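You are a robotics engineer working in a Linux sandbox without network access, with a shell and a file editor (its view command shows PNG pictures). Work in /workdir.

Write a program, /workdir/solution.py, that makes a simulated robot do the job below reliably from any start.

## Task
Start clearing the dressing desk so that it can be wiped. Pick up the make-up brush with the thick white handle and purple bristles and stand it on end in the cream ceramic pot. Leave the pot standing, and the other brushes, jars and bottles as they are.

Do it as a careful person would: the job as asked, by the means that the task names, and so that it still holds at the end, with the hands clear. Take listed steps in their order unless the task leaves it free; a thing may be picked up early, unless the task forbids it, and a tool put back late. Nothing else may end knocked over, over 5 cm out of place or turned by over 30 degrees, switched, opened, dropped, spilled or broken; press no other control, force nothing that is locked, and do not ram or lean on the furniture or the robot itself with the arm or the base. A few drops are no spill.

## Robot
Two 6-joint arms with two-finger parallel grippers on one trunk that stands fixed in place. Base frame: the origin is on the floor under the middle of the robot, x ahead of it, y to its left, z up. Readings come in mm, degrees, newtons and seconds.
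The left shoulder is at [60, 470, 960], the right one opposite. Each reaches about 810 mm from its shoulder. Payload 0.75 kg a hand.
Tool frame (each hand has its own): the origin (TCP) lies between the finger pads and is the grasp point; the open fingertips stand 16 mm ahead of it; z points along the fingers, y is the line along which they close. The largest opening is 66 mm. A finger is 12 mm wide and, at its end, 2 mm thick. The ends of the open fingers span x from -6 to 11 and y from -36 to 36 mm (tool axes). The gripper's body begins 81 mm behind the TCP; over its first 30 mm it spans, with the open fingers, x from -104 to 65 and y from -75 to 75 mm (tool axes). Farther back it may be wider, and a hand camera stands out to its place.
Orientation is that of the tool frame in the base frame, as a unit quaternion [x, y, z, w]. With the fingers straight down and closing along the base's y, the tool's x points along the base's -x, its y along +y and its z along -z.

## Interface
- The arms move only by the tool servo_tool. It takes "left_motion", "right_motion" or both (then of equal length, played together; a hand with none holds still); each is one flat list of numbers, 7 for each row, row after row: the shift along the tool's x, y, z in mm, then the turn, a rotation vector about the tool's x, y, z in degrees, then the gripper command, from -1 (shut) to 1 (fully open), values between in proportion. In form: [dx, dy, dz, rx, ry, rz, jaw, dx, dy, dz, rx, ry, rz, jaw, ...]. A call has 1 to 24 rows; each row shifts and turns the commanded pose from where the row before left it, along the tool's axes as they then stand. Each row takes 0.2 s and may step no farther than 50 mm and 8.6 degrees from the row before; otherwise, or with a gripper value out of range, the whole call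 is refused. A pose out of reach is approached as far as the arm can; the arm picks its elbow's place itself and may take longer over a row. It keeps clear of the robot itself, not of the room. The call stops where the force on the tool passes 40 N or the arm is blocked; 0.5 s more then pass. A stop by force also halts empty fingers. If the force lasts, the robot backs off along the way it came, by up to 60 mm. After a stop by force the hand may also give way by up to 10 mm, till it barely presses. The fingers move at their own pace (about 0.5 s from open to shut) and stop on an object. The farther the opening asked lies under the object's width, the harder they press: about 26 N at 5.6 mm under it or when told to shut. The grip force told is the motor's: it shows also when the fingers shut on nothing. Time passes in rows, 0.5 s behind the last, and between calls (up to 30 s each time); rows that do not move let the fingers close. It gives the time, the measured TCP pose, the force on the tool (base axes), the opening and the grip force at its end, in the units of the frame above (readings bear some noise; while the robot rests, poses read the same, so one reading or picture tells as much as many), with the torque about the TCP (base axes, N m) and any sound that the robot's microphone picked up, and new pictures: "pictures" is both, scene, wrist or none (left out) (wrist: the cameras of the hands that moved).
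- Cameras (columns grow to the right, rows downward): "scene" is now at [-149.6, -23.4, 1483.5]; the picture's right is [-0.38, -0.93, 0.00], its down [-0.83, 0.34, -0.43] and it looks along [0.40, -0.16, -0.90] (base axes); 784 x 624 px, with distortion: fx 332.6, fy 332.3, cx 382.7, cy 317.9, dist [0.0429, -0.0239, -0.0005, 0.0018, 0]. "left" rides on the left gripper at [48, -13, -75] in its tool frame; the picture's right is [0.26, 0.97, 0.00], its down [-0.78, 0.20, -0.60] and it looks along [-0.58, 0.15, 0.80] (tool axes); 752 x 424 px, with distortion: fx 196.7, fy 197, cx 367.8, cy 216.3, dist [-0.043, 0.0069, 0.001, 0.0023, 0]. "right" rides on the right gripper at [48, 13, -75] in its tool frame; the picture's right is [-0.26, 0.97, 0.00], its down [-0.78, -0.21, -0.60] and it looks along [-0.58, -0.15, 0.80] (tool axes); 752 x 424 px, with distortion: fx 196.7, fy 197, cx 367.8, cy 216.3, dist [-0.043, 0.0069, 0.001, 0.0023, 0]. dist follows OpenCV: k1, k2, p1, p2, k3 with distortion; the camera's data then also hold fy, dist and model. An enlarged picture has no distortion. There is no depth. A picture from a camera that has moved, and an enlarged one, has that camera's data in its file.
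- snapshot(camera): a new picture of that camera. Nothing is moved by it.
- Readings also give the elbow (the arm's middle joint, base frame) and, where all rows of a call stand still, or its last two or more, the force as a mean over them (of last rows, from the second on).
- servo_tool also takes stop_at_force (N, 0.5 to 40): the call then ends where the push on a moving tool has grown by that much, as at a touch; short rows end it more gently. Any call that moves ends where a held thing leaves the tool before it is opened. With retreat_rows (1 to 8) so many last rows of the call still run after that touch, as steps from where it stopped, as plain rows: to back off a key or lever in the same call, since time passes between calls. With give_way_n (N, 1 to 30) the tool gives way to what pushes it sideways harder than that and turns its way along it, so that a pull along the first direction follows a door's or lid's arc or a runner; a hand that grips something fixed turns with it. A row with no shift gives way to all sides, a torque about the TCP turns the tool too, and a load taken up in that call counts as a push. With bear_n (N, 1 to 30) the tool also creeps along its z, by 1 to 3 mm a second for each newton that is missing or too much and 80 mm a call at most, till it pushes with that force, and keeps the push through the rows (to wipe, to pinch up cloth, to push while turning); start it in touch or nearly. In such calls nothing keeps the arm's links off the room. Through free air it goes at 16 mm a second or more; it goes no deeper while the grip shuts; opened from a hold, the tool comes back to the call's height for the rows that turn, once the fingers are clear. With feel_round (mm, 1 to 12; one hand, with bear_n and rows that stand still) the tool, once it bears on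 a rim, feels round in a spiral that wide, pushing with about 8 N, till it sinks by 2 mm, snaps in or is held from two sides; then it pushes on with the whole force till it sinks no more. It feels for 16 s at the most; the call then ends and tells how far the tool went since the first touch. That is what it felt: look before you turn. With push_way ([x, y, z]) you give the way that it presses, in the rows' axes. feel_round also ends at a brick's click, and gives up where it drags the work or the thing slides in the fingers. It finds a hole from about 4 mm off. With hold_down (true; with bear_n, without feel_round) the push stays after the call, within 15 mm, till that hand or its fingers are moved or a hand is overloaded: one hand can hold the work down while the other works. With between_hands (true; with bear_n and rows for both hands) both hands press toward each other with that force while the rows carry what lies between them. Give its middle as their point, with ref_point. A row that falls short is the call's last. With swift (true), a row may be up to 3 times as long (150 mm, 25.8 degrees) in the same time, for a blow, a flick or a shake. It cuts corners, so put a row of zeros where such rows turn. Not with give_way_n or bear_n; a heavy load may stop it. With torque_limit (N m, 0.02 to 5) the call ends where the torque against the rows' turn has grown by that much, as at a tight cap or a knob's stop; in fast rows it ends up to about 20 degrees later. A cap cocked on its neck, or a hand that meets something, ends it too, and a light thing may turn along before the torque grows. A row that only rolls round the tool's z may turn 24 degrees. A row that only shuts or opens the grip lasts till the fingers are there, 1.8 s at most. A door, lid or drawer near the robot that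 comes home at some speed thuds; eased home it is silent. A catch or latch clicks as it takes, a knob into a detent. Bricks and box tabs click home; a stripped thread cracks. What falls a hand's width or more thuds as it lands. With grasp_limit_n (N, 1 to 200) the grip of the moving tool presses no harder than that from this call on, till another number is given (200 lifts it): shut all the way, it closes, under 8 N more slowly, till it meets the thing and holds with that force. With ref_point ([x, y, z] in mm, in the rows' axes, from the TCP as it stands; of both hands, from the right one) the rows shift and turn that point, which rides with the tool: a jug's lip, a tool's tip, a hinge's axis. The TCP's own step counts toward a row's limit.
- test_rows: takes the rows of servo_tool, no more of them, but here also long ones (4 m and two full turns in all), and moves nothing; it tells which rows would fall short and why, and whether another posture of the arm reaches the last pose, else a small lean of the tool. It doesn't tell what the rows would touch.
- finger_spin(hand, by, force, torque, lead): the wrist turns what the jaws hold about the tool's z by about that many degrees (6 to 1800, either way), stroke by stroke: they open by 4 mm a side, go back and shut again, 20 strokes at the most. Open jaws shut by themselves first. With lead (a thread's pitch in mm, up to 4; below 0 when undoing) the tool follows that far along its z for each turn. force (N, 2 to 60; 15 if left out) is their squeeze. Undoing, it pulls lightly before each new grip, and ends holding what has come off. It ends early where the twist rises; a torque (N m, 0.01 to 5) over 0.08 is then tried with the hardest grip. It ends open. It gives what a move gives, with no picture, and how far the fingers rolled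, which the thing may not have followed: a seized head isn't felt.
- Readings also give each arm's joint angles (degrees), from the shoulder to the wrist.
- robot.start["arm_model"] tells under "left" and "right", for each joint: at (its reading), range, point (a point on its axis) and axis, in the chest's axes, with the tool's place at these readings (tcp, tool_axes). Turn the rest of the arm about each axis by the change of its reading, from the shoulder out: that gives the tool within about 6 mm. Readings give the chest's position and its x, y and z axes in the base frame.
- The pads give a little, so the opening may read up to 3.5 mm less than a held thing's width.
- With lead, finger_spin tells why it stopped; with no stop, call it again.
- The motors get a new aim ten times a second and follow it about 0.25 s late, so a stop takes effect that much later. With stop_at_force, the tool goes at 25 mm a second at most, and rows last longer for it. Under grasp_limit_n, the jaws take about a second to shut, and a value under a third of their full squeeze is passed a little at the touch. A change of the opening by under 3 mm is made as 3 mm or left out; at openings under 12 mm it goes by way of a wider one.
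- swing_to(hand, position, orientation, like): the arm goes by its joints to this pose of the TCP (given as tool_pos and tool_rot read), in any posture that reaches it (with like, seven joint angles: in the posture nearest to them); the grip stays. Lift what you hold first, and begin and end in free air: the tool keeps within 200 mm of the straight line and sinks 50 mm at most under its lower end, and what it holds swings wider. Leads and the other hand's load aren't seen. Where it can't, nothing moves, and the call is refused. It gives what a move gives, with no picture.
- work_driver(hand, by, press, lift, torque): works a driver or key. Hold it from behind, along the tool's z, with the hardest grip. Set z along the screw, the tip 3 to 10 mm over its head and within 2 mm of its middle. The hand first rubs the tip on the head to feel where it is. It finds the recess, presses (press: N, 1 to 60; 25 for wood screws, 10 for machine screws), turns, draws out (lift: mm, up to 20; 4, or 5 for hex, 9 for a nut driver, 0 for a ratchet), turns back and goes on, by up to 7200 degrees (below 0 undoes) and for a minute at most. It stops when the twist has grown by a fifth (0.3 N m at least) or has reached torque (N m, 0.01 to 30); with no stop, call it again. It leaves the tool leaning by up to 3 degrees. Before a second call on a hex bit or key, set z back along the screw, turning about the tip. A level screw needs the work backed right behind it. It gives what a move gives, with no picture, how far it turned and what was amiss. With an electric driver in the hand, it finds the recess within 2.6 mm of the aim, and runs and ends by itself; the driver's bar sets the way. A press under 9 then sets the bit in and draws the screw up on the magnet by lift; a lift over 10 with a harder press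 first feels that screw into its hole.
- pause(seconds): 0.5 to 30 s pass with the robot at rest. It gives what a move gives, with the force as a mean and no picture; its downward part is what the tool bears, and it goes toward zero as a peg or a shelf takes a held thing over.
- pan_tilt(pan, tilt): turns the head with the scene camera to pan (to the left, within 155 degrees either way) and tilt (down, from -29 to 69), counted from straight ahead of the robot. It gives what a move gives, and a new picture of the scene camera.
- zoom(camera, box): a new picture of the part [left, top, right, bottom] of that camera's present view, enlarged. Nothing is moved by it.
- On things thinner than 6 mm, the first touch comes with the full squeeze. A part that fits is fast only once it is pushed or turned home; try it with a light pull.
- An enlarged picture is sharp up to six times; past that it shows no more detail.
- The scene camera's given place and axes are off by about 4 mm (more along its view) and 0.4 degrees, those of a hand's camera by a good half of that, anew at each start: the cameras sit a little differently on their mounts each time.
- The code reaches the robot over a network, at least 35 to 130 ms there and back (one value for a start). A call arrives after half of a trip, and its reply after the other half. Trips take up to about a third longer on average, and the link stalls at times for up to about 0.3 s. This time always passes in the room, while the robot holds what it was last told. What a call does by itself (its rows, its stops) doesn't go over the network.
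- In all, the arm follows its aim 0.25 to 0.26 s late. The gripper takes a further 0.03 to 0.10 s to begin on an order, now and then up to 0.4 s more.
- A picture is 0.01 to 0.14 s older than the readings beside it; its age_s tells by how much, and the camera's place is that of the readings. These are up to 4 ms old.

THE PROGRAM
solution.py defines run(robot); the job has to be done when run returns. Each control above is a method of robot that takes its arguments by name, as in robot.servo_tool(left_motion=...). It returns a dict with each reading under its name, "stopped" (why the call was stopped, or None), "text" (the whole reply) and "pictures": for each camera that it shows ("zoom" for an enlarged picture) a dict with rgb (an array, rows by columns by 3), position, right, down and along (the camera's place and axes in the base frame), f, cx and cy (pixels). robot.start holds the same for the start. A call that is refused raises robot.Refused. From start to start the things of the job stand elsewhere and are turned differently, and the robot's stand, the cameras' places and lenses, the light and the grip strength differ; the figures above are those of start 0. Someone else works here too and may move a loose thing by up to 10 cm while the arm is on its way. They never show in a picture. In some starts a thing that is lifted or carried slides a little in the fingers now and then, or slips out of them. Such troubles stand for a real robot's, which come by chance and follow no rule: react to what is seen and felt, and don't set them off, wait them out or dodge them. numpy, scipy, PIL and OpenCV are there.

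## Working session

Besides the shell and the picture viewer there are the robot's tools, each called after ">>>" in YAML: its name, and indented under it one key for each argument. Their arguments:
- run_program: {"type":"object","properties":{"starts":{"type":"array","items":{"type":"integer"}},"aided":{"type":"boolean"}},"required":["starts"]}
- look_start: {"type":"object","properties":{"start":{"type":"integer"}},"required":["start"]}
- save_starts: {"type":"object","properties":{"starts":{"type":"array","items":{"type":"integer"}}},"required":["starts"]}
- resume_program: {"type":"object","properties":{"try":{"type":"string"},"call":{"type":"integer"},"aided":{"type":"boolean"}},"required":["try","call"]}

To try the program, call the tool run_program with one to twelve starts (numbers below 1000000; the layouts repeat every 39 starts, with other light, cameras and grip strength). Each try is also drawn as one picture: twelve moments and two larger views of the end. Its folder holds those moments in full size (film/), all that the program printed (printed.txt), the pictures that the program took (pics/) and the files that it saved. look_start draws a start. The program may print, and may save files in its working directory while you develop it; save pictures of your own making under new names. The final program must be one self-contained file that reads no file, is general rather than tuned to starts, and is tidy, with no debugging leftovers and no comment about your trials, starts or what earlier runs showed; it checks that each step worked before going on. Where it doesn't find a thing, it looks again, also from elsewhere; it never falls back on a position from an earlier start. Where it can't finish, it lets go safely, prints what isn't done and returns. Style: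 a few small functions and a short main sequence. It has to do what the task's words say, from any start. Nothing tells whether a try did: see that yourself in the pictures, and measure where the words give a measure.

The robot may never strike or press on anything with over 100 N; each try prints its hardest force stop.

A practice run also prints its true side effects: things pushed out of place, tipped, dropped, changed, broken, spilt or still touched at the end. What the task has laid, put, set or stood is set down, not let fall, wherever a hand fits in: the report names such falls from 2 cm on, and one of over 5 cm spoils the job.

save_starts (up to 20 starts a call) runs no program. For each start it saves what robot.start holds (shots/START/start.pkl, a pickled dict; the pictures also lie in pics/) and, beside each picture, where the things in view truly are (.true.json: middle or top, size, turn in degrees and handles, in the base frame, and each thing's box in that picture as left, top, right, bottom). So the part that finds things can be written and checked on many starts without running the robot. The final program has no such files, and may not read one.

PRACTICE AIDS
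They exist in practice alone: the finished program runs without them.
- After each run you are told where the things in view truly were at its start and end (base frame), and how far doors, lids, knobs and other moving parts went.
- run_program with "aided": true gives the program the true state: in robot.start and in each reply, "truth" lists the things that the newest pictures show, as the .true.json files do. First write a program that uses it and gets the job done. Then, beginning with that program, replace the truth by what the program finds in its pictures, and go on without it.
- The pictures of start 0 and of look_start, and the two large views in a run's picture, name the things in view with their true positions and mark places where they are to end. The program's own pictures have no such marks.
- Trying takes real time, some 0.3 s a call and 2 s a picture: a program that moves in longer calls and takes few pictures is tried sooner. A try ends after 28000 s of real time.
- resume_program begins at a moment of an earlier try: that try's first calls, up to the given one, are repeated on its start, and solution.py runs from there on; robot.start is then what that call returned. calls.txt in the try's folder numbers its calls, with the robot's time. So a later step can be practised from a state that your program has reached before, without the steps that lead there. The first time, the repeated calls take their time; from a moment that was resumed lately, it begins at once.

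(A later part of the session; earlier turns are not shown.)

>>> run_program:
  starts: [36,25]

```text
start 36: the program ran to its end; ended at 220 s after 155 calls; force stops 0; side effects: none; picture: runs/022_start36/film.png
truly, at the start (base frame, mm): blush brush middle [481.0, 21.0, 757.0], turned 160.0 degrees; brush pot middle [397.0, -120.0, 798.0], turned -89.0 degrees; toner cap middle [518.0, -117.0, 903.0], turned -90.0 degrees; eyeliner pen cap middle [307.0, 169.0, 754.0], turned -30.0 degrees; eyeliner pen middle [341.0, 149.0, 754.0], turned -34.0 degrees; tissue pack middle [556.0, -362.0, 1144.0], turned -89.0 degrees; lotion pump middle [533.0, -39.0, 907.0], slid to -0.0 (shut 0.0, open 9.0); face powder jar lid middle [476.0, 84.0, 791.0], turned -100.0 degrees; lip brush middle [395.0, 33.0, 753.0], turned 153.0 degrees; powder brush middle [418.0, 200.0, 757.0], turned 120.0 degrees; face powder jar middle [476.0, 84.0, 769.0], turned -100.0 degrees; cleansing balm jar lid middle [498.0, 156.0, 790.0], turned -90.0 degrees; toner bottle middle [518.0, -117.0, 827.0], turned -90.0 degrees; face cream jar lid middle [496.0, 230.0, 793.0], turned -70.0 degrees; lip liner middle [371.0, 290.0, 754.0], turned -173.0 degrees; cleansing balm jar middle [498.0, 156.0, 767.0], turned -90.0 degrees
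truly, at the end (base frame, mm): blush brush middle [414.0, -121.0, 826.0], turned -165.0 degrees; brush pot middle [397.0, -120.0, 798.0], turned -89.0 degrees; lip liner middle [371.0, 290.0, 754.0], turned -173.0 degrees; eyeliner pen cap middle [307.0, 169.0, 754.0], turned -30.0 degrees; lip balm middle [399.0, 335.0, 757.0], turned -174.0 degrees; lip liner cap middle [404.0, 295.0, 754.0], turned -172.0 degrees; tissue pack middle [556.0, -362.0, 1144.0], turned -89.0 degrees; eyeliner pen middle [341.0, 149.0, 754.0], turned -34.0 degrees; lip balm cap middle [423.0, 339.0, 757.0], turned -169.0 degrees; eyeliner brush middle [404.0, 383.0, 753.0], turned -37.0 degrees; foundation cap middle [492.0, 283.0, 804.0], turned -84.0 degrees; eyebrow brush middle [449.0, 319.0, 756.0], turned -85.0 degrees; toner cap middle [518.0, -117.0, 903.0], turned -90.0 degrees; face cream jar lid middle [496.0, 230.0, 793.0], turned -70.0 degrees; powder brush middle [418.0, 200.0, 757.0], turned 120.0 degrees; foundation bottle middle [492.0, 283.0, 777.0], turned -84.0 degrees
truly, parts that move: lotion pump slides from 0 (shut) to 9 (open) mm: -0 at the start, -0 to -0 on the way, -0 at the end
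Setback: the brush is not to be seen
Setback: the fingers missed the brush
Setback: the brush slipped out of the fingers
The brush stands in the pot.

start 25: the program ran to its end; ended at 103 s after 74 calls; force stops 0; side effects: none; picture: runs/022_start25/film.png
truly, at the start (base frame, mm): blush brush middle [431.0, -29.0, 757.0], turned 160.0 degrees; brush pot middle [241.0, -127.0, 798.0], turned 120.0 degrees; face powder jar lid middle [426.0, 34.0, 791.0], turned -100.0 degrees; lotion pump middle [483.0, -89.0, 907.0], slid to -0.0 (shut 0.0, open 9.0); cleansing balm jar lid middle [448.0, 106.0, 790.0], turned -90.0 degrees; face cream jar lid middle [446.0, 180.0, 793.0], turned -70.0 degrees; toner cap middle [468.0, -167.0, 903.0], turned -90.0 degrees; powder brush middle [368.0, 150.0, 757.0], turned 120.0 degrees; eyeliner pen middle [291.0, 99.0, 754.0], turned -34.0 degrees; face powder jar middle [426.0, 34.0, 769.0], turned -100.0 degrees; cleansing balm jar middle [448.0, 106.0, 767.0], turned -90.0 degrees; foundation cap middle [442.0, 233.0, 804.0], turned -84.0 degrees; eyeliner pen cap middle [257.0, 119.0, 754.0], turned -30.0 degrees; face cream jar middle [446.0, 180.0, 770.0], turned -70.0 degrees; lip brush middle [345.0, -17.0, 753.0], turned 153.0 degrees; tissue pack middle [506.0, -412.0, 1144.0], turned -89.0 degrees
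truly, at the end (base frame, mm): blush brush middle [254.0, -119.0, 825.0], turned 71.0 degrees; brush pot middle [241.0, -127.0, 798.0], turned 120.0 degrees; toner cap middle [468.0, -167.0, 903.0], turned -90.0 degrees; tissue pack middle [506.0, -412.0, 1144.0], turned -89.0 degrees; lip liner middle [321.0, 240.0, 754.0], turned -173.0 degrees; lip balm middle [349.0, 285.0, 757.0], turned -174.0 degrees; lip liner cap middle [354.0, 245.0, 754.0], turned -172.0 degrees; eyeliner brush middle [354.0, 333.0, 753.0], turned -37.0 degrees; foundation cap middle [442.0, 233.0, 804.0], turned -84.0 degrees; lip balm cap middle [373.0, 289.0, 757.0], turned -169.0 degrees; eyebrow brush middle [399.0, 269.0, 756.0], turned -85.0 degrees; eyeliner pen cap middle [257.0, 119.0, 754.0], turned -30.0 degrees; eyeshadow brush middle [392.0, 335.0, 755.0], turned 157.0 degrees; lotion pump middle [483.0, -89.0, 907.0], slid to -0.0 (shut 0.0, open 9.0); toner bottle middle [468.0, -167.0, 827.0], turned -90.0 degrees; face cream jar lid middle [446.0, 180.0, 793.0], turned -70.0 degrees
truly, parts that move: lotion pump slides from 0 (shut) to 9 (open) mm: -0 at the start, -0 to -0 on the way, -0 at the end
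Setback: the brush is not to be seen
Setback: the pot is not where it was
The brush stands in the pot.
```

```bash
cd /workdir && python3 summ.py 022; grep -h -A9 '^STOP' runs/022*/log.txt | cut -c1-150 | head -14
```

```text
tart25  p71
    L89(442,-27,az-20) l80 <FAULT ('blind',)>
    L79(416,-14,az-18) l64 <FAULT ('blind',)> l62 l55 s43 <TROUBLE the brush is not to be seen> p72
    L89(442,-26,az-20) l80 <misfits [ 0. 144. 0. 0. 101.]> b90/12 b80/4 b72/2 z5 G11.6 H75(s25>24,t31>37) b81/20 b85/2 b83/1 b83/1 G13.3 <FAULT ('pot', 50, 80)> H89(s106>107,t48>49) P26(-50,44,30) <TROUBLE the pot is not where it was> p72 H86(s107>108,t49>49) P71(-58,-2,40) H87(s108>107,t49>49) P72(-52,-3,28) P78(-4,0,-65) p62 l59 l59 s74
tart36  p77
    L90(482,16,az-19) l77 <FAULT ('blind',)> l73 l66 s49 l49 l50 s44 <TROUBLE the brush is not to be seen> p77
    L91(482,16,az-19) l78 <misfits [ 0. 234. 0. 0. 175.]> b83/16 b83/5 b68/4 <FAULT ('far',)> z-8 G0.0 <TROUBLE the fingers missed the brush> p77
    L89(481,15,az-19) l77 <misfits [ 0. 231. 0. 0. 172.]> b81/16 b82/5 b71/5 z0 G12.1 H72(s25>25,t36>36) b80/27 b83/5 b85/2 b83/1 G13.6 H79(s111>112,t45>45) <FAULT ('carry',)> G0.0 P65(-83,13,40) <TROUBLE the brush slipped out of the fingers> p77
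    L91(263,-88,az172) l66 <misfits [186. 108. 132. 90. 23.]> <misfits [39. 12. 0. 98. 0.]> b71/15 b66/4 b65/4 z1 G12.1 p77
    L91(361,-6,az-29) l68 <misfits [45. 58. 25. 0. 35.]> b88/17 b75/3 b71/1 z3 G12.1 b79/22 b80/3 b83/1 b86/0 G13.9 H84(s108>106,t45>44) P64(-88,12,39) H79(s106>107,t44>42) P68(-54,6,27) P58(-2,-8,-64) p76 l63 l61 s70
```

```bash
cd /workdir && cat build.py && wc -l dev.py && cat dev.py
```

```text
import sys,pickle
s=open('dev.py').read()
if len(sys.argv)>1:
    plans={round(pickle.load(open(f'shots/{k}/start.pkl','rb'))['left_tool_pos'][1]+pickle.load(open(f'shots/{k}/start.pkl','rb'))['right_tool_pos'][0],1):v for k,v in eval(sys.argv[1]).items()}
    s+=open('faults.py').read().replace('__PLAN__','[]')+f'''
_run = run
def run(robot):
    plans = {plans!r}
    key = robot.start["left_tool_pos"][1] + robot.start["right_tool_pos"][0]
    PLAN.extend(plans[min(plans, key=lambda k: abs(k - key))])
    _run(robot)
'''
else: s=''.join(l for l in s.splitlines(True) if '#DBG' not in l)
compile(s,'solution.py','exec'); open('solution.py','w').write(s)
723 dev.py
"""Stand the white-handled make-up brush in the cream pot, bristles up.

One hand lifts the brush by its handle, the other takes it over by the ferrule and sets it in the pot.
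Lengths are in mm, angles in degrees; poses are 4 x 4 matrices in the base frame.
"""
from collections import namedtuple
from contextlib import contextmanager

import cv2
import numpy as np
from scipy.spatial.transform import Rotation as Rot

UP = np.array([0.0, 0.0, 1.0])
DESK = 750.0
DESK_X, DESK_Y = (170, 650), (-330, 330)
HANDLE, FERRULE, LENGTH = 90.5, 128.0, 161.0
FOOT_RADIUS, NECK_RADIUS = 6.2, 6.7
POT_RADIUS, POT_WALL, POT_HEIGHT, POT_FLOOR = 39.0, 3.5, 95.0, 5.0
HOLD_WIDTHS = (7.0, 17.0)
UPPER_ARM, FOREARM, HAND = 306.0, 300.0, 200.0
JOINT_LAG = np.radians([[0.12, 0.6, 0.45, 0.3, 0.2, 0.25], [-0.12, -1.4, -0.45, -0.3, -0.45, -0.25]])
PLATFORM_X, PLATFORM_Z = 190.0, 833.0
HAND_OUTLINE = np.array([[x, side * y, z] for side in (1, -1) for x, y, z in (
    (-20, 25, -30), (0, 45, -55), (0, 75, -81), (65, 25, -81), (-50, 25, -95), (-104, 21, -100), (-104, 21, -145))])
HALF_TURN = np.diag([-1.0, -1.0, 1.0, 1.0])
ROUNDS = 8
RNG = np.random.default_rng(0)
import pickle; DUMP = []  #DBG
def log(*a): print(*a, file=open("log.txt", "a"))  #DBG
def keep(*e): DUMP.append(e); pickle.dump(DUMP, open("dump.pkl", "wb"))  #DBG
np.set_printoptions(suppress=True, precision=1, linewidth=200)  #DBG


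class Trouble(Exception):
    """A step did not work out."""


@contextmanager
def setbacks(robot):
    """Report a step that goes wrong and carry on after it."""
    try:
        yield
    except (Trouble, robot.Refused) as trouble:
        print("Setback:", trouble)
        log("TROUBLE", trouble)  #DBG


class Brush(namedtuple("Brush", "neck axis")):
    """The point where handle and ferrule meet, and the direction towards the bristles."""

    def at(self, from_foot):
        return self.neck + (from_foot - HANDLE) * self.axis

    def moved(self, pose):
        return Brush(pose[:3, :3] @ self.neck + pose[:3, 3], pose[:3, :3] @ self.axis)

    def slope(self):
        return np.degrees(np.arcsin(abs(self.axis[2])))

    def stands(self):
        return self.axis[2] > 0.7


class Layout:
    """What has been seen of the desk: the middle of the pot's rim and the brush as it lay first."""

    pot = home = None

    def in_front(self):
        """A place for the brush between its first one and the robot, within reach of both arms."""
        neck = np.clip(self.home.neck[:2] + [-120, -27], [330, -60], [400, -10])
        return Brush(np.r_[neck, DESK + NECK_RADIUS], heading(-25))


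# Geometry

def unit(v):
    return v / np.linalg.norm(v, axis=-1, keepdims=True)


def heading(azimuth, elevation=0.0):
    return Rot.from_euler("ZY", [azimuth, -elevation], degrees=True).apply([1.0, 0.0, 0.0])


def make_pose(position, rotation=Rot.identity()):
    pose = np.eye(4)
    pose[:3, :3], pose[:3, 3] = rotation.as_matrix(), position
    return pose


def pointing(position, azimuth, dip):
    """The tool pointing ahead and down with its fingers side by side, camera underneath."""
    return make_pose(position, Rot.from_euler("ZY", [azimuth, 90 + dip], degrees=True))


def raised(pose, height):
    return make_pose(height * UP) @ pose


def grip_pose(point, axis, tilt, depth, roll=0.0, gap=0.0):
    """The tool holding a rod at point, depth ahead of the TCP, or waiting gap above that.

    The camera is on the side that axis points to and the fingers lean that way by tilt.
    """
    across = unit(np.cross(axis, UP))
    facing = Rot.from_matrix(np.c_[axis, across, np.cross(axis, across)]) * Rot.from_euler("X", roll, degrees=True)
    leaning = Rot.from_euler("Y", tilt, degrees=True)
    return make_pose(point, facing) @ make_pose([0, 0, -gap], leaning) @ make_pose([-3, 0, -depth])


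# Vision

class View:
    """A picture with its camera; looks up colour features where points of the room appear."""

    def __init__(self, picture, shift=0.0):
        self.picture = picture
        self.eye = np.asarray(picture["position"]) + shift
        self.axes = np.array([picture[k] for k in ("right", "down", "along")])
        rgb = cv2.GaussianBlur(picture["rgb"].astype(np.float32) / 255, (0, 0), 0.8)
        r, g, b = cv2.split(rgb)
        low, high = rgb.min(2), rgb.max(2)
        self.bright = high
        self.colour = np.log(rgb + 0.15)
        self.light = self.colour.mean(2)
        self.white = low - 0.5 * (high - low)
        self.purple = ((r + b) / 2 - g) / (rgb.mean(2) + 0.1)
        self.warm = (r - b) / (rgb.mean(2) + 0.1)

    def pixels(self, points):
        cam = self.picture
        x, y, z = np.moveaxis((points - self.eye) @ self.axes.T, -1, 0)
        x, y = x / np.maximum(z, 1), y / np.maximum(z, 1)
        k1, k2, p1, p2, k3 = cam.get("dist", np.zeros(5))
        rr = x * x + y * y
        gain = 1 + rr * (k1 + rr * (k2 + rr * k3))
        u = x * gain + 2 * p1 * x * y + p2 * (rr + 2 * x * x)
        v = y * gain + 2 * p2 * x * y + p1 * (rr + 2 * y * y)
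        return cam["cx"] + cam["f"] * u, cam["cy"] + cam.get("fy", cam["f"]) * v

    def read(self, feature, points):
        u, v = (a.astype(np.float32) for a in self.pixels(points))
        return cv2.remap(feature, u, v, cv2.INTER_LINEAR, borderValue=(np.nan,) * 3)


def agreement(evidence, unseen=0.5):
    """Mean of the evidence, each piece squashed to at most 1; a piece outside the picture counts as unseen."""
    return np.nan_to_num(np.tanh(evidence), nan=unseen).mean(1)


def best_fit(score, guesses, step):
    """Climb from the best guess; score(guesses, slack) probes edges slack mm to either side."""
    values = np.concatenate([score(part, 2.5) for part in np.array_split(guesses, len(guesses) // 4000 + 1)])
    best, spread = guesses[values.argmax()], np.diag(np.square(step))
    for slack in np.geomspace(2.5, 1.0, 12):
        tries = RNG.multivariate_normal(best, spread, 400, check_valid="ignore")
        elite = tries[np.argsort(score(tries, slack))[-30:]]
        spread = (elite - best).T @ (elite - best) / len(elite) * 0.8 + spread * 0.2
        best = elite.mean(0)
    return best, float(score(best[None], 1.8)[0])


def brush_score(view, poses, slack, hidden=0):
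    """How well white handle, pink ferrule and dark head show at poses (neck point, direction).

    The first hidden mm of the handle are taken to be covered.
    """
    axis = unit(poses[:, None, 3:])
    foot = poses[:, None, :3] - HANDLE * axis
    side = unit(np.cross(axis, foot - view.eye))
    front = np.cross(axis, side)

    def read(feature, along, across=0.0, out=0.0):
        along, across, out = (np.asarray(a, float).reshape(-1, 1) for a in (along, across, out))
        return view.read(feature, foot + along * axis + across * side + out * front)

    def drop(feature, along, out):
        return read(feature, along - slack, [-3, 0, 3], out) - read(feature, along + slack, [-3, 0, 3], out)

    shaft = np.linspace(hidden + 5, FERRULE - 12, 14)
    radius = np.interp(shaft, [0, HANDLE], [FOOT_RADIUS, NECK_RADIUS])
    edges = np.concatenate([read(view.colour, shaft, sign * (radius - slack))
                            - read(view.colour, shaft, sign * (radius + slack)) for sign in (1, -1)], 1)
    handle = np.linspace(max(hidden, 20), HANDLE - 5, 6)
    ferrule = np.linspace(HANDLE + 4, FERRULE - 5, 6)
    head = np.linspace(FERRULE + 5, LENGTH - 10, 6)
    tint = read(view.purple, handle, 0, 6)
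    stain = np.hypot(tint, 0.25 * read(view.warm, handle, 0, 6))
    collar = read(view.purple, HANDLE - slack * np.array([1, 1, 2, 2]), [-3, 3, -3, 3], 6) - tint[:, -2:-1]
    facing = np.tanh(4 * (unit(view.eye - foot) * axis).sum(2, keepdims=True))
    end = foot + 0.7 * FOOT_RADIUS * facing * front + np.array([[-2], [0], [2]]) * side
    tip = view.read(view.light, end + 1.5 * slack * axis) - view.read(view.light, end - 1.5 * slack * axis)
    return (0.3 * agreement(2 * np.linalg.norm(edges, axis=2))
            + 0.08 * agreement(np.ones_like(tip) if hidden else 3 * tip)
            + 0.07 * agreement(3 * drop(view.light, HANDLE, 6))
            + 0.07 * agreement(-10 * drop(view.purple, HANDLE, 6))
            - 0.1 * agreement(15 * abs(collar), 0)
            + 0.12 * agreement(2 * drop(view.light, FERRULE, 6))
            + 0.16 * agreement(8 * (read(view.purple, ferrule, 0, 6) - tint))
            + 0.2 * agreement(1.5 * (read(view.light, handle, 0, 6) - read(view.light, head, 0, 6)))
            - 0.4 * agreement(10 * np.maximum(stain - 0.08, 0), 0))


def track_brush(view, expected, reach, turn, hidden=0):
    """Fit the brush near an expected pose, within about reach mm and turn degrees."""
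    start = np.r_[expected.neck, expected.axis]
    spread = np.repeat([reach, np.radians(turn)], 3)

    def score(poses, slack):
        return brush_score(view, poses, slack, hidden) - 0.01 * (((poses - start) / spread) ** 2).sum(1)

    guesses = start + RNG.normal(size=(int(20 * reach ** 2 + 1000), 6)) * spread * 0.7
    pose, _ = best_fit(score, guesses, np.minimum(spread, np.repeat([4, 0.06], 3)))
    return Brush(pose[:3], unit(pose[3:])), float(brush_score(view, pose[None], 1.8, hidden)[0])


def track_held(view, expected, pinch):
    """Fit a brush that may have slid or pivoted at the point pinch between the fingers."""
    start = np.r_[(expected.neck - pinch) @ expected.axis, 0, 0, 0, expected.axis]
    spread = np.repeat([10, 2, 0.25], [1, 3, 3])

    def poses(states):
        axis = unit(states[:, 4:])
        return np.c_[pinch + states[:, 1:4] + states[:, :1] * axis, axis]

    def score(states, slack):
        return brush_score(view, poses(states), slack) - 0.01 * (((states - start) / spread) ** 2).sum(1)

    state, _ = best_fit(score, start + RNG.normal(size=(16000, 7)) * spread * 0.7, np.repeat([2, 1, 0.04], [1, 3, 3]))
    pose = poses(state[None])
    return Brush(pose[0, :3], pose[0, 3:]), float(brush_score(view, pose, 1.8)[0])


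def level_grid(z):
    xs, ys = np.meshgrid(np.arange(*DESK_X, 3.0), np.arange(*DESK_Y, 3.0))
    return np.stack([xs, ys, np.full(xs.shape, z)], -1)


def search_lying(view, height):
    """The best fit of a brush lying level at that height, and its score."""
    grid = level_grid(height + NECK_RADIUS)
    white = np.nan_to_num(view.read(view.white, grid))
    ridge = cv2.morphologyEx(white, cv2.MORPH_TOPHAT, np.ones((7, 7)))
    middles = grid.reshape(-1, 3)[np.argsort(ridge.ravel())[-800:]]
    angles = np.radians(np.arange(0, 360, 5))
    axes = np.stack([np.cos(angles), np.sin(angles), 0 * angles], 1)
    necks = middles[:, None] + axes * HANDLE / 2
    guesses = np.concatenate([necks, np.broadcast_to(axes, necks.shape)], 2).reshape(-1, 6)
    pose, value = best_fit(lambda p, slack: brush_score(view, p, slack), guesses, [3, 3, 0, 0.04, 0.04, 0])
    log("   lying", pose[:3] - 10 * unit(pose[3:]), unit(pose[3:]) * 100, round(value, 2))  #DBG
    return Brush(pose[:3], unit(pose[3:])), value


def search_standing(view, pot):
    """The best fit of a brush standing in the pot, and its score."""
    room = POT_RADIUS - POT_WALL - FOOT_RADIUS

    def poses(states):
        """From where the brush meets the pot's bottom and the plane of its rim."""
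        feet = pot + np.c_[states[:, :2], np.full(len(states), POT_FLOOR - POT_HEIGHT)]
        axes = unit(pot + np.c_[states[:, 2:], np.zeros(len(states))] - feet)
        return np.c_[feet + HANDLE * axes, axes]

    def score(states, slack):
        beyond = np.maximum(np.linalg.norm(states.reshape(-1, 2, 2), axis=2) - room, 0)
        return brush_score(view, poses(states), slack, hidden=60) - 0.002 * (beyond ** 2).sum(1)

    state, value = best_fit(score, RNG.uniform(-room, room, (30000, 4)), [3, 3, 3, 3])
    log("   standing", state, round(value, 2))  #DBG
    return Brush(*poses(state[None]).reshape(2, 3)), value


def search_brush(view, pot):
    """The brush as it lies on the desk, lies across the pot or stands in it; None if it is not seen."""
    on_desk, desk_value = search_lying(view, DESK)
    on_rim, rim_value = search_lying(view, pot[2])
    if rim_value > max(desk_value, 0.72) and np.linalg.norm(on_rim.at(LENGTH / 2) - pot) < POT_RADIUS + 10:
        return on_rim
    if desk_value > 0.73:
        return on_desk
    standing, value = search_standing(view, track_pot(view, pot, 20)[0])
    return standing if value > 0.6 else None


def pot_score(view, poses, slack):
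    """How well the pot's rim and outline show at poses (middle of the rim, upward axis)."""
    top, axis = poses[:, None, :3], unit(poses[:, None, 3:])
    side = unit(np.cross(axis, top - view.eye))
    away = np.cross(side, axis)
    angles = np.radians(np.arange(0, 360, 10))[:, None]
    ring = np.cos(angles) * away + np.sin(angles) * side
    inside, crest, outside = (view.read(view.white, top + (POT_RADIUS + d) * ring)
                              for d in (-POT_WALL - slack, -POT_WALL / 2, slack))
    rim = agreement(6 * (crest - inside), 0) + agreement(6 * (crest - outside), 0)
    spine = top - np.linspace(5, 65, 6)[:, None] * axis
    gap = np.linalg.norm(np.cross(top - view.eye, axis), axis=2, keepdims=True)
    cosine = np.minimum(POT_RADIUS / gap, 1)
    outline = 0
    for sign in (1, -1):
        out = sign * side * np.sqrt(1 - cosine ** 2) - away * cosine
        outline += agreement(4 * (view.read(view.white, spine + (POT_RADIUS - slack) * out)
                                  - view.read(view.white, spine + (POT_RADIUS + slack) * out)), 0)
    cream = agreement(8 * view.read(view.warm, top + 0.7 * POT_RADIUS * ring[:, ::3]), 0)
    return 0.3 * rim + 0.12 * outline + 0.16 * cream


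def search_pot(view):
    """The middle of the pot's rim if the pot is seen standing on the desk, else None."""
    tops = level_grid(DESK + POT_HEIGHT).reshape(-1, 3)
    guesses = np.c_[tops, np.broadcast_to(UP, tops.shape)]
    pose, value = best_fit(lambda p, slack: pot_score(view, p, slack), guesses, [3, 3, 0, 0, 0, 0])
    log("   potsearch", pose[:3], round(value, 2))  #DBG
    return pose[:3] if value > 0.42 else None


def track_pot(view, top, reach):
    start = np.r_[top, UP]
    spread = np.array([reach, reach, 8, 0.08, 0.08, 1e-6])

    def score(poses, slack):
        return pot_score(view, poses, slack) - 0.01 * (((poses - start) / spread) ** 2).sum(1)
< truncated lines 338-418 >
        for first in range(0, len(rows), 7 * 24):
            reply = self.robot.servo_tool(**{self.side + "_motion": [float(v) for v in rows[first:first + 7 * 24]]})
            self.read(reply)
            if reply["stopped"] or "out of reach" in reply["text"]:
                log("STOP", reply["stopped"] or reply["text"].split("out of reach")[1][:120])  #DBG
                self.aim, self.aim_known = self.pose, False
                return False
        return True

    def move(self, goal, pace=35, touching=False):
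        """Go to goal, with each joint's command leading it by what friction holds back."""
        steps = self.path(goal, pace)
        lead, changes = self.joints(self.aim) - steps[0], np.diff(steps, axis=0)
        leads = np.where(changes > 0, np.maximum(lead, self.lag[0]), np.minimum(lead, self.lag[1]))
        free = self.send([self.forward(aim) for aim in steps[1:] + leads * (abs(changes) > 2e-4)])
        if free and not touching:
            self.learn_lag(steps[0], changes[-1])
        err = np.linalg.inv(goal) @ self.pose  #DBG
        log(f"{self.time:5.1f} {self.side:5s}", self.pose[:3, 3], "err", self.pose[:3, 3] - goal[:3, 3], Rot.from_matrix(err[:3, :3]).as_rotvec(degrees=True), "lag", np.degrees(self.joints(self.aim) - self.joints(self.pose)).round(2).tolist(), "w", self.width, "F", self.reply[self.side + "_force"])  #DBG
        if self.held and self.width < HOLD_WIDTHS[0]:
            self.held = None
            raise Trouble("the brush slipped out of the fingers")
        if not free and not touching:
            raise Trouble(f"the {self.side} arm did not get through")

    def learn_lag(self, start, last_change):
        """Note how far each joint that has just moved came to rest behind its command."""
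        now = self.joints(self.pose)
        for lag, way in zip(self.lag, (1, -1)):
            moved = (way * (now - start) > 0.008) & (way * last_change > 0.002)
            lag += 0.5 * moved * np.clip(self.joints(self.aim) - now - lag, -0.03, 0.03)

    def settle(self, goal):
        for _ in range(3):
            self.move(goal, pace=12)
            if np.linalg.norm(self.pose[:3, 3] - goal[:3, 3]) < 2.5:
                return

    def touch_down(self, goal):
        """Sink slowly to a goal that lies a little beyond the first contact."""
        for _ in range(2):
            self.move(goal, pace=5, touching=True)
            if self.pose[2, 3] - goal[2, 3] < 7:
                return

    def grip(self, opening):
        """Let the arm relax where it is and set the fingers' opening."""
        self.send([self.pose])
        self.opening = opening
        if not self.send([self.aim] * 3):
            self.send([self.aim] * 3)
        log(f"{self.time:5.1f} {self.side:5s}", self.pose[:3, 3], "grip", opening, self.width, self.reply[self.side + "_finger_force"])  #DBG

    def release(self):
        """Open the fingers a little and draw them back."""
        self.held = None
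        self.grip(max(self.width + 14, 24))
        self.move(self.pose @ make_pose([0, 0, -60]), pace=12)

    def look(self):
        picture = self.robot.snapshot(camera=self.side)["pictures"][self.side]
        return View(picture, self.pose[:3, :3] @ self.camera_offset)

    def rise(self):
        """Go straight up until the hand is clear of everything on the desk."""
        if self.pose[2, 3] < 965:
            self.move(raised(self.pose, 980 - self.pose[2, 3]), pace=15)

    def park(self):
        """Wait at the side, out of the scene camera's view."""
        self.rise()
        pose, now = pointing([240, 290 * self.sign, 1050], -10 * self.sign, 50), self.joints(self.pose)
        pose = min(pose, pose @ HALF_TURN, key=lambda p: abs(self.joints(p) - now).sum())
        if abs(self.joints(pose) - now).max() > 0.08:
            self.move(pose)
        if not self.aim_known:
            self.reset_aim()

    def reset_aim(self):
        """Command the present pose outright, since a broken-off call leaves the commanded one unknown."""
        aim = self.pose
        self.read(self.robot.swing_to(hand=self.side, position=aim[:3, 3].tolist(), like=self.angles,
                                      orientation=Rot.from_matrix(aim[:3, :3]).as_quat().tolist()))
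        self.aim, self.aim_known, self.lag = aim, True, JOINT_LAG.copy()

    def get_ready(self):
        """Leave the starting pose and find out where the hand camera really sits."""
        self.move(pointing([240, self.pose[1, 3], 1060], -10 * self.sign, 70))
        self.park()
        self.camera_offset = finger_offset(self.look(), self.pose, self.width)

    def misfit(self, pose, layout):
        """How far the hand at pose is out of reach, or too near the pot, the platform or the back of the desk."""
        x, y, z = pose[:3, :3] @ HAND_OUTLINE.T + pose[:3, 3:]
        pot, back = layout.pot, layout.home.neck[0]
        return max(2 * (np.linalg.norm(pose[:3, 3] - HAND * pose[:3, 2] - self.shoulder) - 597),
                   np.max(5 * (np.degrees(abs(self.joints(pose)[3:])) - [165, 120, 165])),
                   np.minimum(POT_RADIUS + 20 - np.hypot(x - pot[0], y - pot[1]), pot[2] + 10 - z).max(),
                   2 * np.minimum(PLATFORM_X + 7 - x, PLATFORM_Z + 7 - z).max(),
                   np.minimum(x - back, DESK + 180 - z).max(), 0)


# The job

def desk_views(robot, arms):
    """The desk as the scene camera sees it, then as each hand's camera does."""
    view = View(robot.pan_tilt(pan=0, tilt=52)["pictures"]["scene"])
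    u, v = view.pixels(np.array([[x, y, DESK + 50] for x in DESK_X for y in DESK_Y]))
    box = [int(u.min()), int(v.min()) - 15, int(u.max()), int(v.max()) + 15]
    yield View(robot.zoom(camera="scene", box=box)["pictures"]["zoom"])
    for arm, place in zip(arms, ([310, 70, 1060], [290, -300, 1060])):
        arm.move(pointing(place, -55 * arm.sign, 57))
        view = arm.look()
        arm.park()
        yield view


def survey(robot, arms, layout):
    """Park the hands, an empty one first; find the pot, and return the brush unless a hand has it."""
    for arm in sorted(arms, key=lambda a: bool(a.held)):
        arm.park()
    pot = None
    for view in desk_views(robot, arms):
        keep("survey", 0, view.picture)  #DBG
        pot = search_pot(view) if pot is None else pot
        if pot is None:
            continue
        layout.pot = pot
        if any(arm.held for arm in arms):
            return None
        brush = search_brush(view, pot)
        if brush:
            layout.home = layout.home or brush
            return brush
    raise Trouble("the pot is not to be seen" if pot is None else "the brush is not to be seen")


def see_brush(arm, expected, reach, hidden, least):
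    view = arm.look()
    brush, value = track_brush(view, expected, reach, 8, hidden)
    keep(arm.side, arm.time, view.picture, arm.camera_offset, arm.pose, tuple(expected), reach, 6, tuple(brush), False, hidden)  #DBG
    local = brush.moved(np.linalg.inv(arm.pose))  #DBG
    log("   brush", brush.at(80.5), brush.axis * 100, round(value, 2), "d", brush.neck - expected.neck, "local", local.neck, local.axis * 100)  #DBG
    if value < least:
        raise Trouble("the brush is not where it was")
    return brush


def see_held(arm, view):
    """Find anew how the brush sits in the fingers, unless it is held so flat that most of it is out of view."""
    if arm.held.slope() < 28:
        return
    expected = arm.held.moved(arm.pose)
    pinch = expected.at(HANDLE + (arm.pose[:3, 3] + 9 * arm.pose[:3, 2] - expected.neck) @ expected.axis)
    brush, value = track_held(view, expected, pinch)
    keep(arm.side, arm.time, view.picture, arm.camera_offset, arm.pose, tuple(expected), 0, 0, tuple(brush), True, 0)  #DBG
    local = brush.moved(np.linalg.inv(arm.pose))  #DBG
    log("   held", round(value, 2), "s %.1f -> %.1f" % tuple(HANDLE + (pinch - b.neck) @ b.axis for b in (expected, brush)), "tilt %.0f -> %.0f" % tuple(np.degrees(np.arcsin(abs(b.axis[2]))) for b in (arm.held, local)), local.neck, local.axis * 100)  #DBG
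    if value > 0.63:
        arm.held = brush.moved(np.linalg.inv(arm.pose))


def see_pot(arm, view, expected, reach):
    pot, value = track_pot(view, expected, reach)
    log("   pot", pot, round(value, 2), "foot", arm.held.moved(arm.pose).at(0) - pot)  #DBG
    keep("pot", arm.time, view.picture, arm.camera_offset, arm.pose, pot, expected)  #DBG
    if value < 0.4:
        raise Trouble("the pot is not where it was")
    return pot


def home_in(arm, brush, grip, gaps, hidden=0):
    """Come down on the brush in steps, finding it anew in the hand camera at each."""
    axis = brush.axis
    arm.move(grip(brush, gaps[0]))
    brush = see_brush(arm, brush, 22, hidden, 0.7)
    for gap in gaps[1:]:
        arm.settle(grip(brush, gap))
        brush = see_brush(arm, Brush(brush.neck, axis), 7, hidden, 0.7 if hidden else 0.54)
    return brush


def take_hold(arm, brush):
    arm.grip(0)
    if not HOLD_WIDTHS[0] < arm.width < HOLD_WIDTHS[1]:
        arm.release()
        raise Trouble("the fingers missed the brush")
    held = brush.moved(np.linalg.inv(arm.pose))
    arm.held = Brush(held.neck * [1, 0, 1], unit(held.axis * [1, 0, 1]))
    keep("grip", arm.time, arm.look().picture, arm.camera_offset, arm.pose, tuple(arm.held))  #DBG


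def desk_grip(brush, station, tilt, gap=0):
    """The tool holding the lying brush station mm from its foot, leaning out over the nearer end."""
    way = 1 if station < HANDLE else -1
    return grip_pose(brush.at(station), way * unit(brush.axis * [1, 1, 0.5]), tilt, 10.5, gap=gap)


def choose_grip(grips, brush, layout):
    """The first of the grips (arm, station, tilt) that is about as roomy as the best; None if all are too tight."""
    misfits = [arm.misfit(desk_grip(brush, *grip), layout) for arm, *grip in grips]
    log("   misfits", np.array(misfits).round())  #DBG
    return next((grip for grip, misfit in zip(grips, misfits) if misfit <= min(min(misfits) + 8, 18)), None)


def pick_up(brush, arm, station, tilt):
    def grip(seen, gap):
        return desk_grip(seen, station, tilt, gap)

    arm.opening = 23
    arm.move(make_pose([-40, 80 * arm.sign, 0]) @ grip(brush, 220))
    brush = home_in(arm, brush, grip, (100, 40, 14))
    arm.touch_down(grip(brush, -1))
    take_hold(arm, brush.moved(make_pose((arm.pose[2, 3] - grip(brush, 0)[2, 3]) * UP)))
    arm.move(raised(arm.pose, 20), pace=8)
    arm.move(make_pose([-25, 8 * arm.sign, 105]) @ arm.pose, pace=15)


def lay_down(arm, layout):
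    """Lay the held brush on the desk, short of its first place and so clear of what stands around that."""
    places = layout.in_front(), layout.home.moved(make_pose(-60 * layout.home.axis))
    poses = [desk_grip(place, 28, min(arm.held.slope(), tilt)) for tilt in (30, 14) for place in places]
    pose = min(poses, key=lambda p: arm.misfit(p, layout))
    arm.move(make_pose([-30, 20 * arm.sign, 150]) @ pose, pace=20)
    arm.settle(raised(pose, 40))
    arm.touch_down(pose)
    arm.release()


def fetch(left, right, brush, layout):
    """Take the brush by the handle with the left hand or by the ferrule with the right, or else lay it handier."""
    handy = [(left, 28, 33), (right, 108, 35), (left, 28, 20), (left, 28, 10), (right, 108, 18)]
    awkward = [(right, 28, 33), (right, 28, 14), (right, 28, 0), (left, 108, 33), (left, 108, 10)]
    grip = choose_grip(handy, brush, layout) or choose_grip(awkward, brush, layout)
    if not grip:
        raise Trouble("there is no room to grip the brush")
    pick_up(brush, *grip)
    if grip in awkward:
        lay_down(grip[0], layout)


def take_over(giver, taker, layout):
    """Offer the brush in the free air above the desk and take it by the ferrule."""
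    def grip(seen, gap):
        return grip_pose(seen.at(108), -seen.axis, 45, 7, -30, gap)

    place = np.r_[layout.in_front().neck[:2], DESK + 175]
    direction = heading(-25, 20)
    giver.move(grip_pose(place - 80 * direction, direction, min(giver.held.slope() + 4, 37), 10.5), pace=15)
    taker.opening = 50
    taker.move(pointing(place + [-50, -50, 130], 10, 60))
    see_held(giver, giver.look())
    take_hold(taker, home_in(taker, giver.held.moved(giver.pose), grip, (75, 45, 22, 0), hidden=45))
    giver.release()


def hand_over(giver, taker, layout):
    """Pass the brush from hand to hand; if that fails twice, lay it down to be picked up afresh."""
    for _ in range(2):
        with setbacks(giver.robot):
            take_over(giver, taker, layout)
        if not giver.held:
            giver.park()
            return
        taker.park()
    lay_down(giver, layout)


def stand_in_pot(arm, pot):
    """Lower the brush foot first into the pot and let go once it stands on the bottom."""
    def upright(station, height, short=0):
        """The tool with that point of the brush on the pot's axis, or short of it, and the foot at height over the rim."""
        dip = np.clip(arm.held.slope() + 8, 50, 70)
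        pose = pointing([0, 0, 0], -5, dip if short else min(dip, arm.held.slope() + 15))
        brush = arm.held.moved(pose)
        return make_pose(pot + [-short, 0, height] - np.r_[brush.at(station)[:2], brush.at(0)[2]]) @ pose

    arm.rise()
    for height, short, reach in ((40, 58, 22), (25, 38, 7)):
        arm.move(upright(108, height, short))
        view = arm.look()
        see_held(arm, view)
        pot = see_pot(arm, view, pot, reach)
    arm.settle(upright(0, 20))
    T = {t["name"]: t for t in arm.robot.snapshot(camera="right").get("truth", [])}  #DBG
    if "blush brush" in T and "brush pot" in T: log("TRUTH", np.subtract(T["blush brush"]["centre"], T["brush pot"]["centre"]), T["blush brush"]["tilt"], T["blush brush"]["yaw"], "believed", arm.held.moved(arm.pose).at(80.5) - pot + [0, 0, 47], arm.held.moved(arm.pose).axis * 57.3)  #DBG
    arm.move(upright(32, -65), pace=15)
    pot = see_pot(arm, arm.look(), pot, 8)
    arm.touch_down(upright(45, POT_FLOOR - POT_HEIGHT - 3))
    arm.release()


def give_up(robot, arms, layout):
    for arm in sorted(arms, key=lambda a: bool(a.held)):
        with setbacks(robot):
            arm.park()
            if arm.held:
                lay_down(arm, layout)
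                arm.park()
    print("Not done: the brush was not seen standing in the pot.")


def run(robot):
    left, right = arms = Arm(robot, "left"), Arm(robot, "right")
    layout = Layout()
    for arm in (right, left):
        with setbacks(robot):
            arm.get_ready()
    for _ in range(ROUNDS):
        with setbacks(robot):
            brush = survey(robot, arms, layout)
            if brush and brush.stands():
                print("The brush stands in the pot.")
                return
            if brush:
                fetch(left, right, brush, layout)
            if left.held:
                hand_over(left, right, layout)
            if right.held:
                stand_in_pot(right, layout.pot)
    give_up(robot, arms, layout)
```

```bash
cd /workdir && sed -n 330,425p dev.py; cat summ.py; ls; ls tries 2>/dev/null | tail
```

```text
    points = np.r_[np.linspace(back, heel, 12)[1:-1], np.linspace(front, back, 5)[1:-1],
                   np.linspace(front + [0, 1, 0], top, 12)[1:-1]] + [0, width / 2, 0]
    normals = np.repeat([[-0.6, -0.8, 0], [0, -1, 0], [1, 0, 0.3]], [10, 3, 10], 0)
    points, normals = (np.r_[a, a * [1, -1, 1]] for a in (points, normals))

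    def score(offsets, slack):
        a, b = (view.read(view.bright, (points + d * normals - offsets[:, None]) @ pose[:3, :3].T + pose[:3, 3])
                for d in (0.6 * slack, -0.6 * slack))
        return agreement(5 * abs(a - b)) - 0.001 * (offsets ** 2).sum(1)

    offset, value = best_fit(score, RNG.normal(size=(3000, 3)) * 2.5, [1, 1, 1])
    log("finger offset", offset, round(value, 2))  #DBG
    return offset if value > 0.5 else np.zeros(3)


# Arms

class Arm:
    """One arm: keeps track of its commanded pose and makes up for the friction in its joints."""

    def __init__(self, robot, side):
        self.robot, self.side = robot, side
        self.sign = 1 if side == "left" else -1
        self.shoulder = np.array([60.0, 470.0 * self.sign, 960.0])
        self.camera_offset = np.zeros(3)
        self.held = None
        self.lag = JOINT_LAG.copy()
        self.read(robot.start)
        self.aim, self.aim_known, self.opening = self.pose, True, self.width

    def read(self, reply):
        self.pose = make_pose(reply[self.side + "_tool_pos"], Rot.from_quat(reply[self.side + "_tool_rot"]))
        self.width = reply[self.side + "_gripper_width"]
        self.angles = reply[self.side + "_joint angles"]
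        self.time = reply["time"]  #DBG
        self.reply = reply  #DBG

    def joints(self, pose):
        x, y, z = wrist = pose[:3, 3] - HAND * pose[:3, 2] - self.shoulder
        span = np.linalg.norm(wrist)
        upper, fore = (np.arccos(min(1, (a * a + span * span - b * b) / (2 * a * span)))
                       for a, b in ((UPPER_ARM, FOREARM), (FOREARM, UPPER_ARM)))
        waist, dip = np.arctan2(y, x), np.arccos(z / span)
        forearm = Rot.from_euler("ZY", [waist, dip + fore])
        return np.r_[waist, dip - upper, upper + fore, (forearm.inv() * Rot.from_matrix(pose[:3, :3])).as_euler("ZYZ")]

    def forward(self, joints):
        upper, fore = Rot.from_euler("ZY", [joints[:2], [joints[0], joints[1] + joints[2]]])
        tool = fore * Rot.from_euler("ZYZ", joints[3:])
        return make_pose(self.shoulder + upper.apply(UPPER_ARM * UP) + fore.apply(FOREARM * UP) + tool.apply(HAND * UP), tool)

    def path(self, goal, pace):
        """Joint angles along a straight line to goal, with the wrist turning evenly."""
        start, end = self.joints(self.pose), self.joints(goal)
        shift = goal[:3, 3] - self.pose[:3, 3]
        count = int(max(np.linalg.norm(shift) / pace, np.degrees(abs(end - start).max()) / 7)) + 1
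        steps = [start]
        for part in np.arange(1, count + 1) / count:
            pose = self.forward(start + part * (end - start))
            pose[:3, 3] = self.pose[:3, 3] + part * shift
            steps.append(self.joints(pose))
        return np.array(steps)

    def send(self, aims):
        """Play the commanded poses; tell whether they ran without a stop or falling short."""
        rows = []
        for aim in aims:
            step, self.aim = np.linalg.inv(self.aim) @ aim, aim
            turn = Rot.from_matrix(step[:3, :3]).as_rotvec(degrees=True)
            parts = int(max(np.linalg.norm(step[:3, 3]) / 49, np.linalg.norm(turn) / 8.5)) + 1
            for part in range(parts):
                shift = Rot.from_rotvec(-turn * part / parts, degrees=True).apply(step[:3, 3] / parts)
                rows += [*shift, *turn / parts, min(self.opening / 33 - 1, 1)]
        for first in range(0, len(rows), 7 * 24):
            reply = self.robot.servo_tool(**{self.side + "_motion": [float(v) for v in rows[first:first + 7 * 24]]})
            self.read(reply)
            if reply["stopped"] or "out of reach" in reply["text"]:
                log("STOP", reply["stopped"] or reply["text"].split("out of reach")[1][:120])  #DBG
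                self.aim, self.aim_known = self.pose, False
                return False
        return True

    def move(self, goal, pace=35, touching=False):
        """Go to goal, with each joint's command leading it by what friction holds back."""
        steps = self.path(goal, pace)
        lead, changes = self.joints(self.aim) - steps[0], np.diff(steps, axis=0)
        leads = np.where(changes > 0, np.maximum(lead, self.lag[0]), np.minimum(lead, self.lag[1]))
        free = self.send([self.forward(aim) for aim in steps[1:] + leads * (abs(changes) > 2e-4)])
        if free and not touching:
            self.learn_lag(steps[0], changes[-1])
        err = np.linalg.inv(goal) @ self.pose  #DBG
        log(f"{self.time:5.1f} {self.side:5s}", self.pose[:3, 3], "err", self.pose[:3, 3] - goal[:3, 3], Rot.from_matrix(err[:3, :3]).as_rotvec(degrees=True), "lag", np.degrees(self.joints(self.aim) - self.joints(self.pose)).round(2).tolist(), "w", self.width, "F", self.reply[self.side + "_force"])  #DBG
        if self.held and self.width < HOLD_WIDTHS[0]:
            self.held = None
            raise Trouble("the brush slipped out of the fingers")
        if not free and not touching:
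import sys,glob,re
for r in sorted(glob.glob('runs/'+sys.argv[1]+'*')):
    try: L=open(r+'/log.txt').read().split('\n')
    except: continue
    out=r[10:]+' '; prev=''
    for l in L:
        w=l.split()
        if l.startswith('   brush'):
            m=re.search(r'\] (\-?\d\.\d+) d \[(.*?)\]',l); d=[float(x) for x in m.group(2).split()]
            out+=f' b{float(m.group(1))*100:.0f}/{sum(x*x for x in d)**.5:.0f}'
        elif l.startswith('   pot '):
            m=re.search(r'\] (\-?\d\.\d+) foot \[(.*?)\]',l); out+=f' P{float(m.group(1))*100:.0f}({",".join(str(round(float(x))) for x in m.group(2).split())})'
        elif w and w[0]=='lying' and float(w[-1])>0.73 and ' 756.7' in l:
            import math; a,b=[[float(x) for x in g.split()] for g in re.findall(r'\[(.*?)\]',l)]; out+=f'\n    L{float(w[-1])*100:.0f}({a[0]:.0f},{a[1]:.0f},az{math.degrees(math.atan2(b[1],b[0])):.0f})'
        elif w and w[0] in('lying','standing','potsearch'): out+=f' {w[0][0]}{float(w[-1])*100:.0f}'
        elif l.startswith('   held'): out+=f' H{float(w[1])*100:.0f}(s{float(w[3]):.0f}>{float(w[5]):.0f},t{w[7]}>{w[9]})'
        elif ' grip 0 ' in l:
            m=re.search(r'err \[(.*?)\]',prev); out+=(f' z{float(m.group(1).split()[2]):.0f}' if m else '')+' G'+w[-2]
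        elif l.startswith(('TROUBLE','STOP','FAULT','TRUTH','   misfits')): out+=' <'+' '.join(w)+'>'
        prev=l
    print(out)
build.py
dd.py
dev.py
dev_007.py
dev_010.py
dev_012.py
draw.py
exp_common.py
fake.py
faults.py
fr.py
geo.py
geo2.py
kin.py
lib.py
mont.py
pics
plan.txt
runs
shots
solution.py
start0
summ.py
t1.py
t10.py
t11.py
t12.py
t13.py
t14.py
t15.py
t2.py
t3.py
t4.py
t5.py
t6.py
t7.py
t8.py
t9.py
vis0.py
vision.py
```

```bash
cd /workdir && cp dev.py dev_023.py && python3 build.py && awk 'length>120{print FILENAME":"FNR": "length}' solution.py; python3 -m pyflakes solution.py 2>&1 | head; wc -l solution.py; sed -n 18,32p solution.py; sed -n 300,335p solution.py; grep -n "log(\|keep(\|DBG\|truth\|pickle\|open(" solution.py
```

```text
solution.py:368: 126
solution.py:648: 123
python3.13: No module named pyflakes
695 solution.py
POT_RADIUS, POT_WALL, POT_HEIGHT, POT_FLOOR = 39.0, 3.5, 95.0, 5.0
HOLD_WIDTHS = (7.0, 17.0)
UPPER_ARM, FOREARM, HAND = 306.0, 300.0, 200.0
JOINT_LAG = np.radians([[0.12, 0.6, 0.45, 0.3, 0.2, 0.25], [-0.12, -1.4, -0.45, -0.3, -0.45, -0.25]])
PLATFORM_X, PLATFORM_Z = 190.0, 833.0
HAND_OUTLINE = np.array([[x, side * y, z] for side in (1, -1) for x, y, z in (
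    (-20, 25, -30), (0, 45, -55), (0, 75, -81), (65, 25, -81), (-50, 25, -95), (-104, 21, -100), (-104, 21, -145))])
HALF_TURN = np.diag([-1.0, -1.0, 1.0, 1.0])
ROUNDS = 8
RNG = np.random.default_rng(0)


class Trouble(Exception):
    """A step did not work out."""

def search_pot(view):
    """The middle of the pot's rim if the pot is seen standing on the desk, else None."""
    tops = level_grid(DESK + POT_HEIGHT).reshape(-1, 3)
    guesses = np.c_[tops, np.broadcast_to(UP, tops.shape)]
    pose, value = best_fit(lambda p, slack: pot_score(view, p, slack), guesses, [3, 3, 0, 0, 0, 0])
    return pose[:3] if value > 0.42 else None


def track_pot(view, top, reach):
    start = np.r_[top, UP]
    spread = np.array([reach, reach, 8, 0.08, 0.08, 1e-6])

    def score(poses, slack):
        return pot_score(view, poses, slack) - 0.01 * (((poses - start) / spread) ** 2).sum(1)

    pose, _ = best_fit(score, start + RNG.normal(size=(8000, 6)) * spread * 0.7, [3, 3, 3, 0.04, 0.04, 0])
    return pose[:3], float(pot_score(view, pose[None], 1.8)[0])


def finger_offset(view, pose, width):
    """How far the hand camera sits from its stated place, judged by the outline of the fingers."""
    front, back, heel, top = np.array([[8.9, 0, 17.8], [-1.1, 0, 17.8], [-20.2, 5.9, -28.2], [15.2, 13.7, -13.2]])
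    points = np.r_[np.linspace(back, heel, 12)[1:-1], np.linspace(front, back, 5)[1:-1],
                   np.linspace(front + [0, 1, 0], top, 12)[1:-1]] + [0, width / 2, 0]
    normals = np.repeat([[-0.6, -0.8, 0], [0, -1, 0], [1, 0, 0.3]], [10, 3, 10], 0)
    points, normals = (np.r_[a, a * [1, -1, 1]] for a in (points, normals))

    def score(offsets, slack):
        a, b = (view.read(view.bright, (points + d * normals - offsets[:, None]) @ pose[:3, :3].T + pose[:3, 3])
                for d in (0.6 * slack, -0.6 * slack))
        return agreement(5 * abs(a - b)) - 0.001 * (offsets ** 2).sum(1)

    offset, value = best_fit(score, RNG.normal(size=(3000, 3)) * 2.5, [1, 1, 1])
    return offset if value > 0.5 else np.zeros(3)


119:        self.colour = np.log(rgb + 0.15)
```

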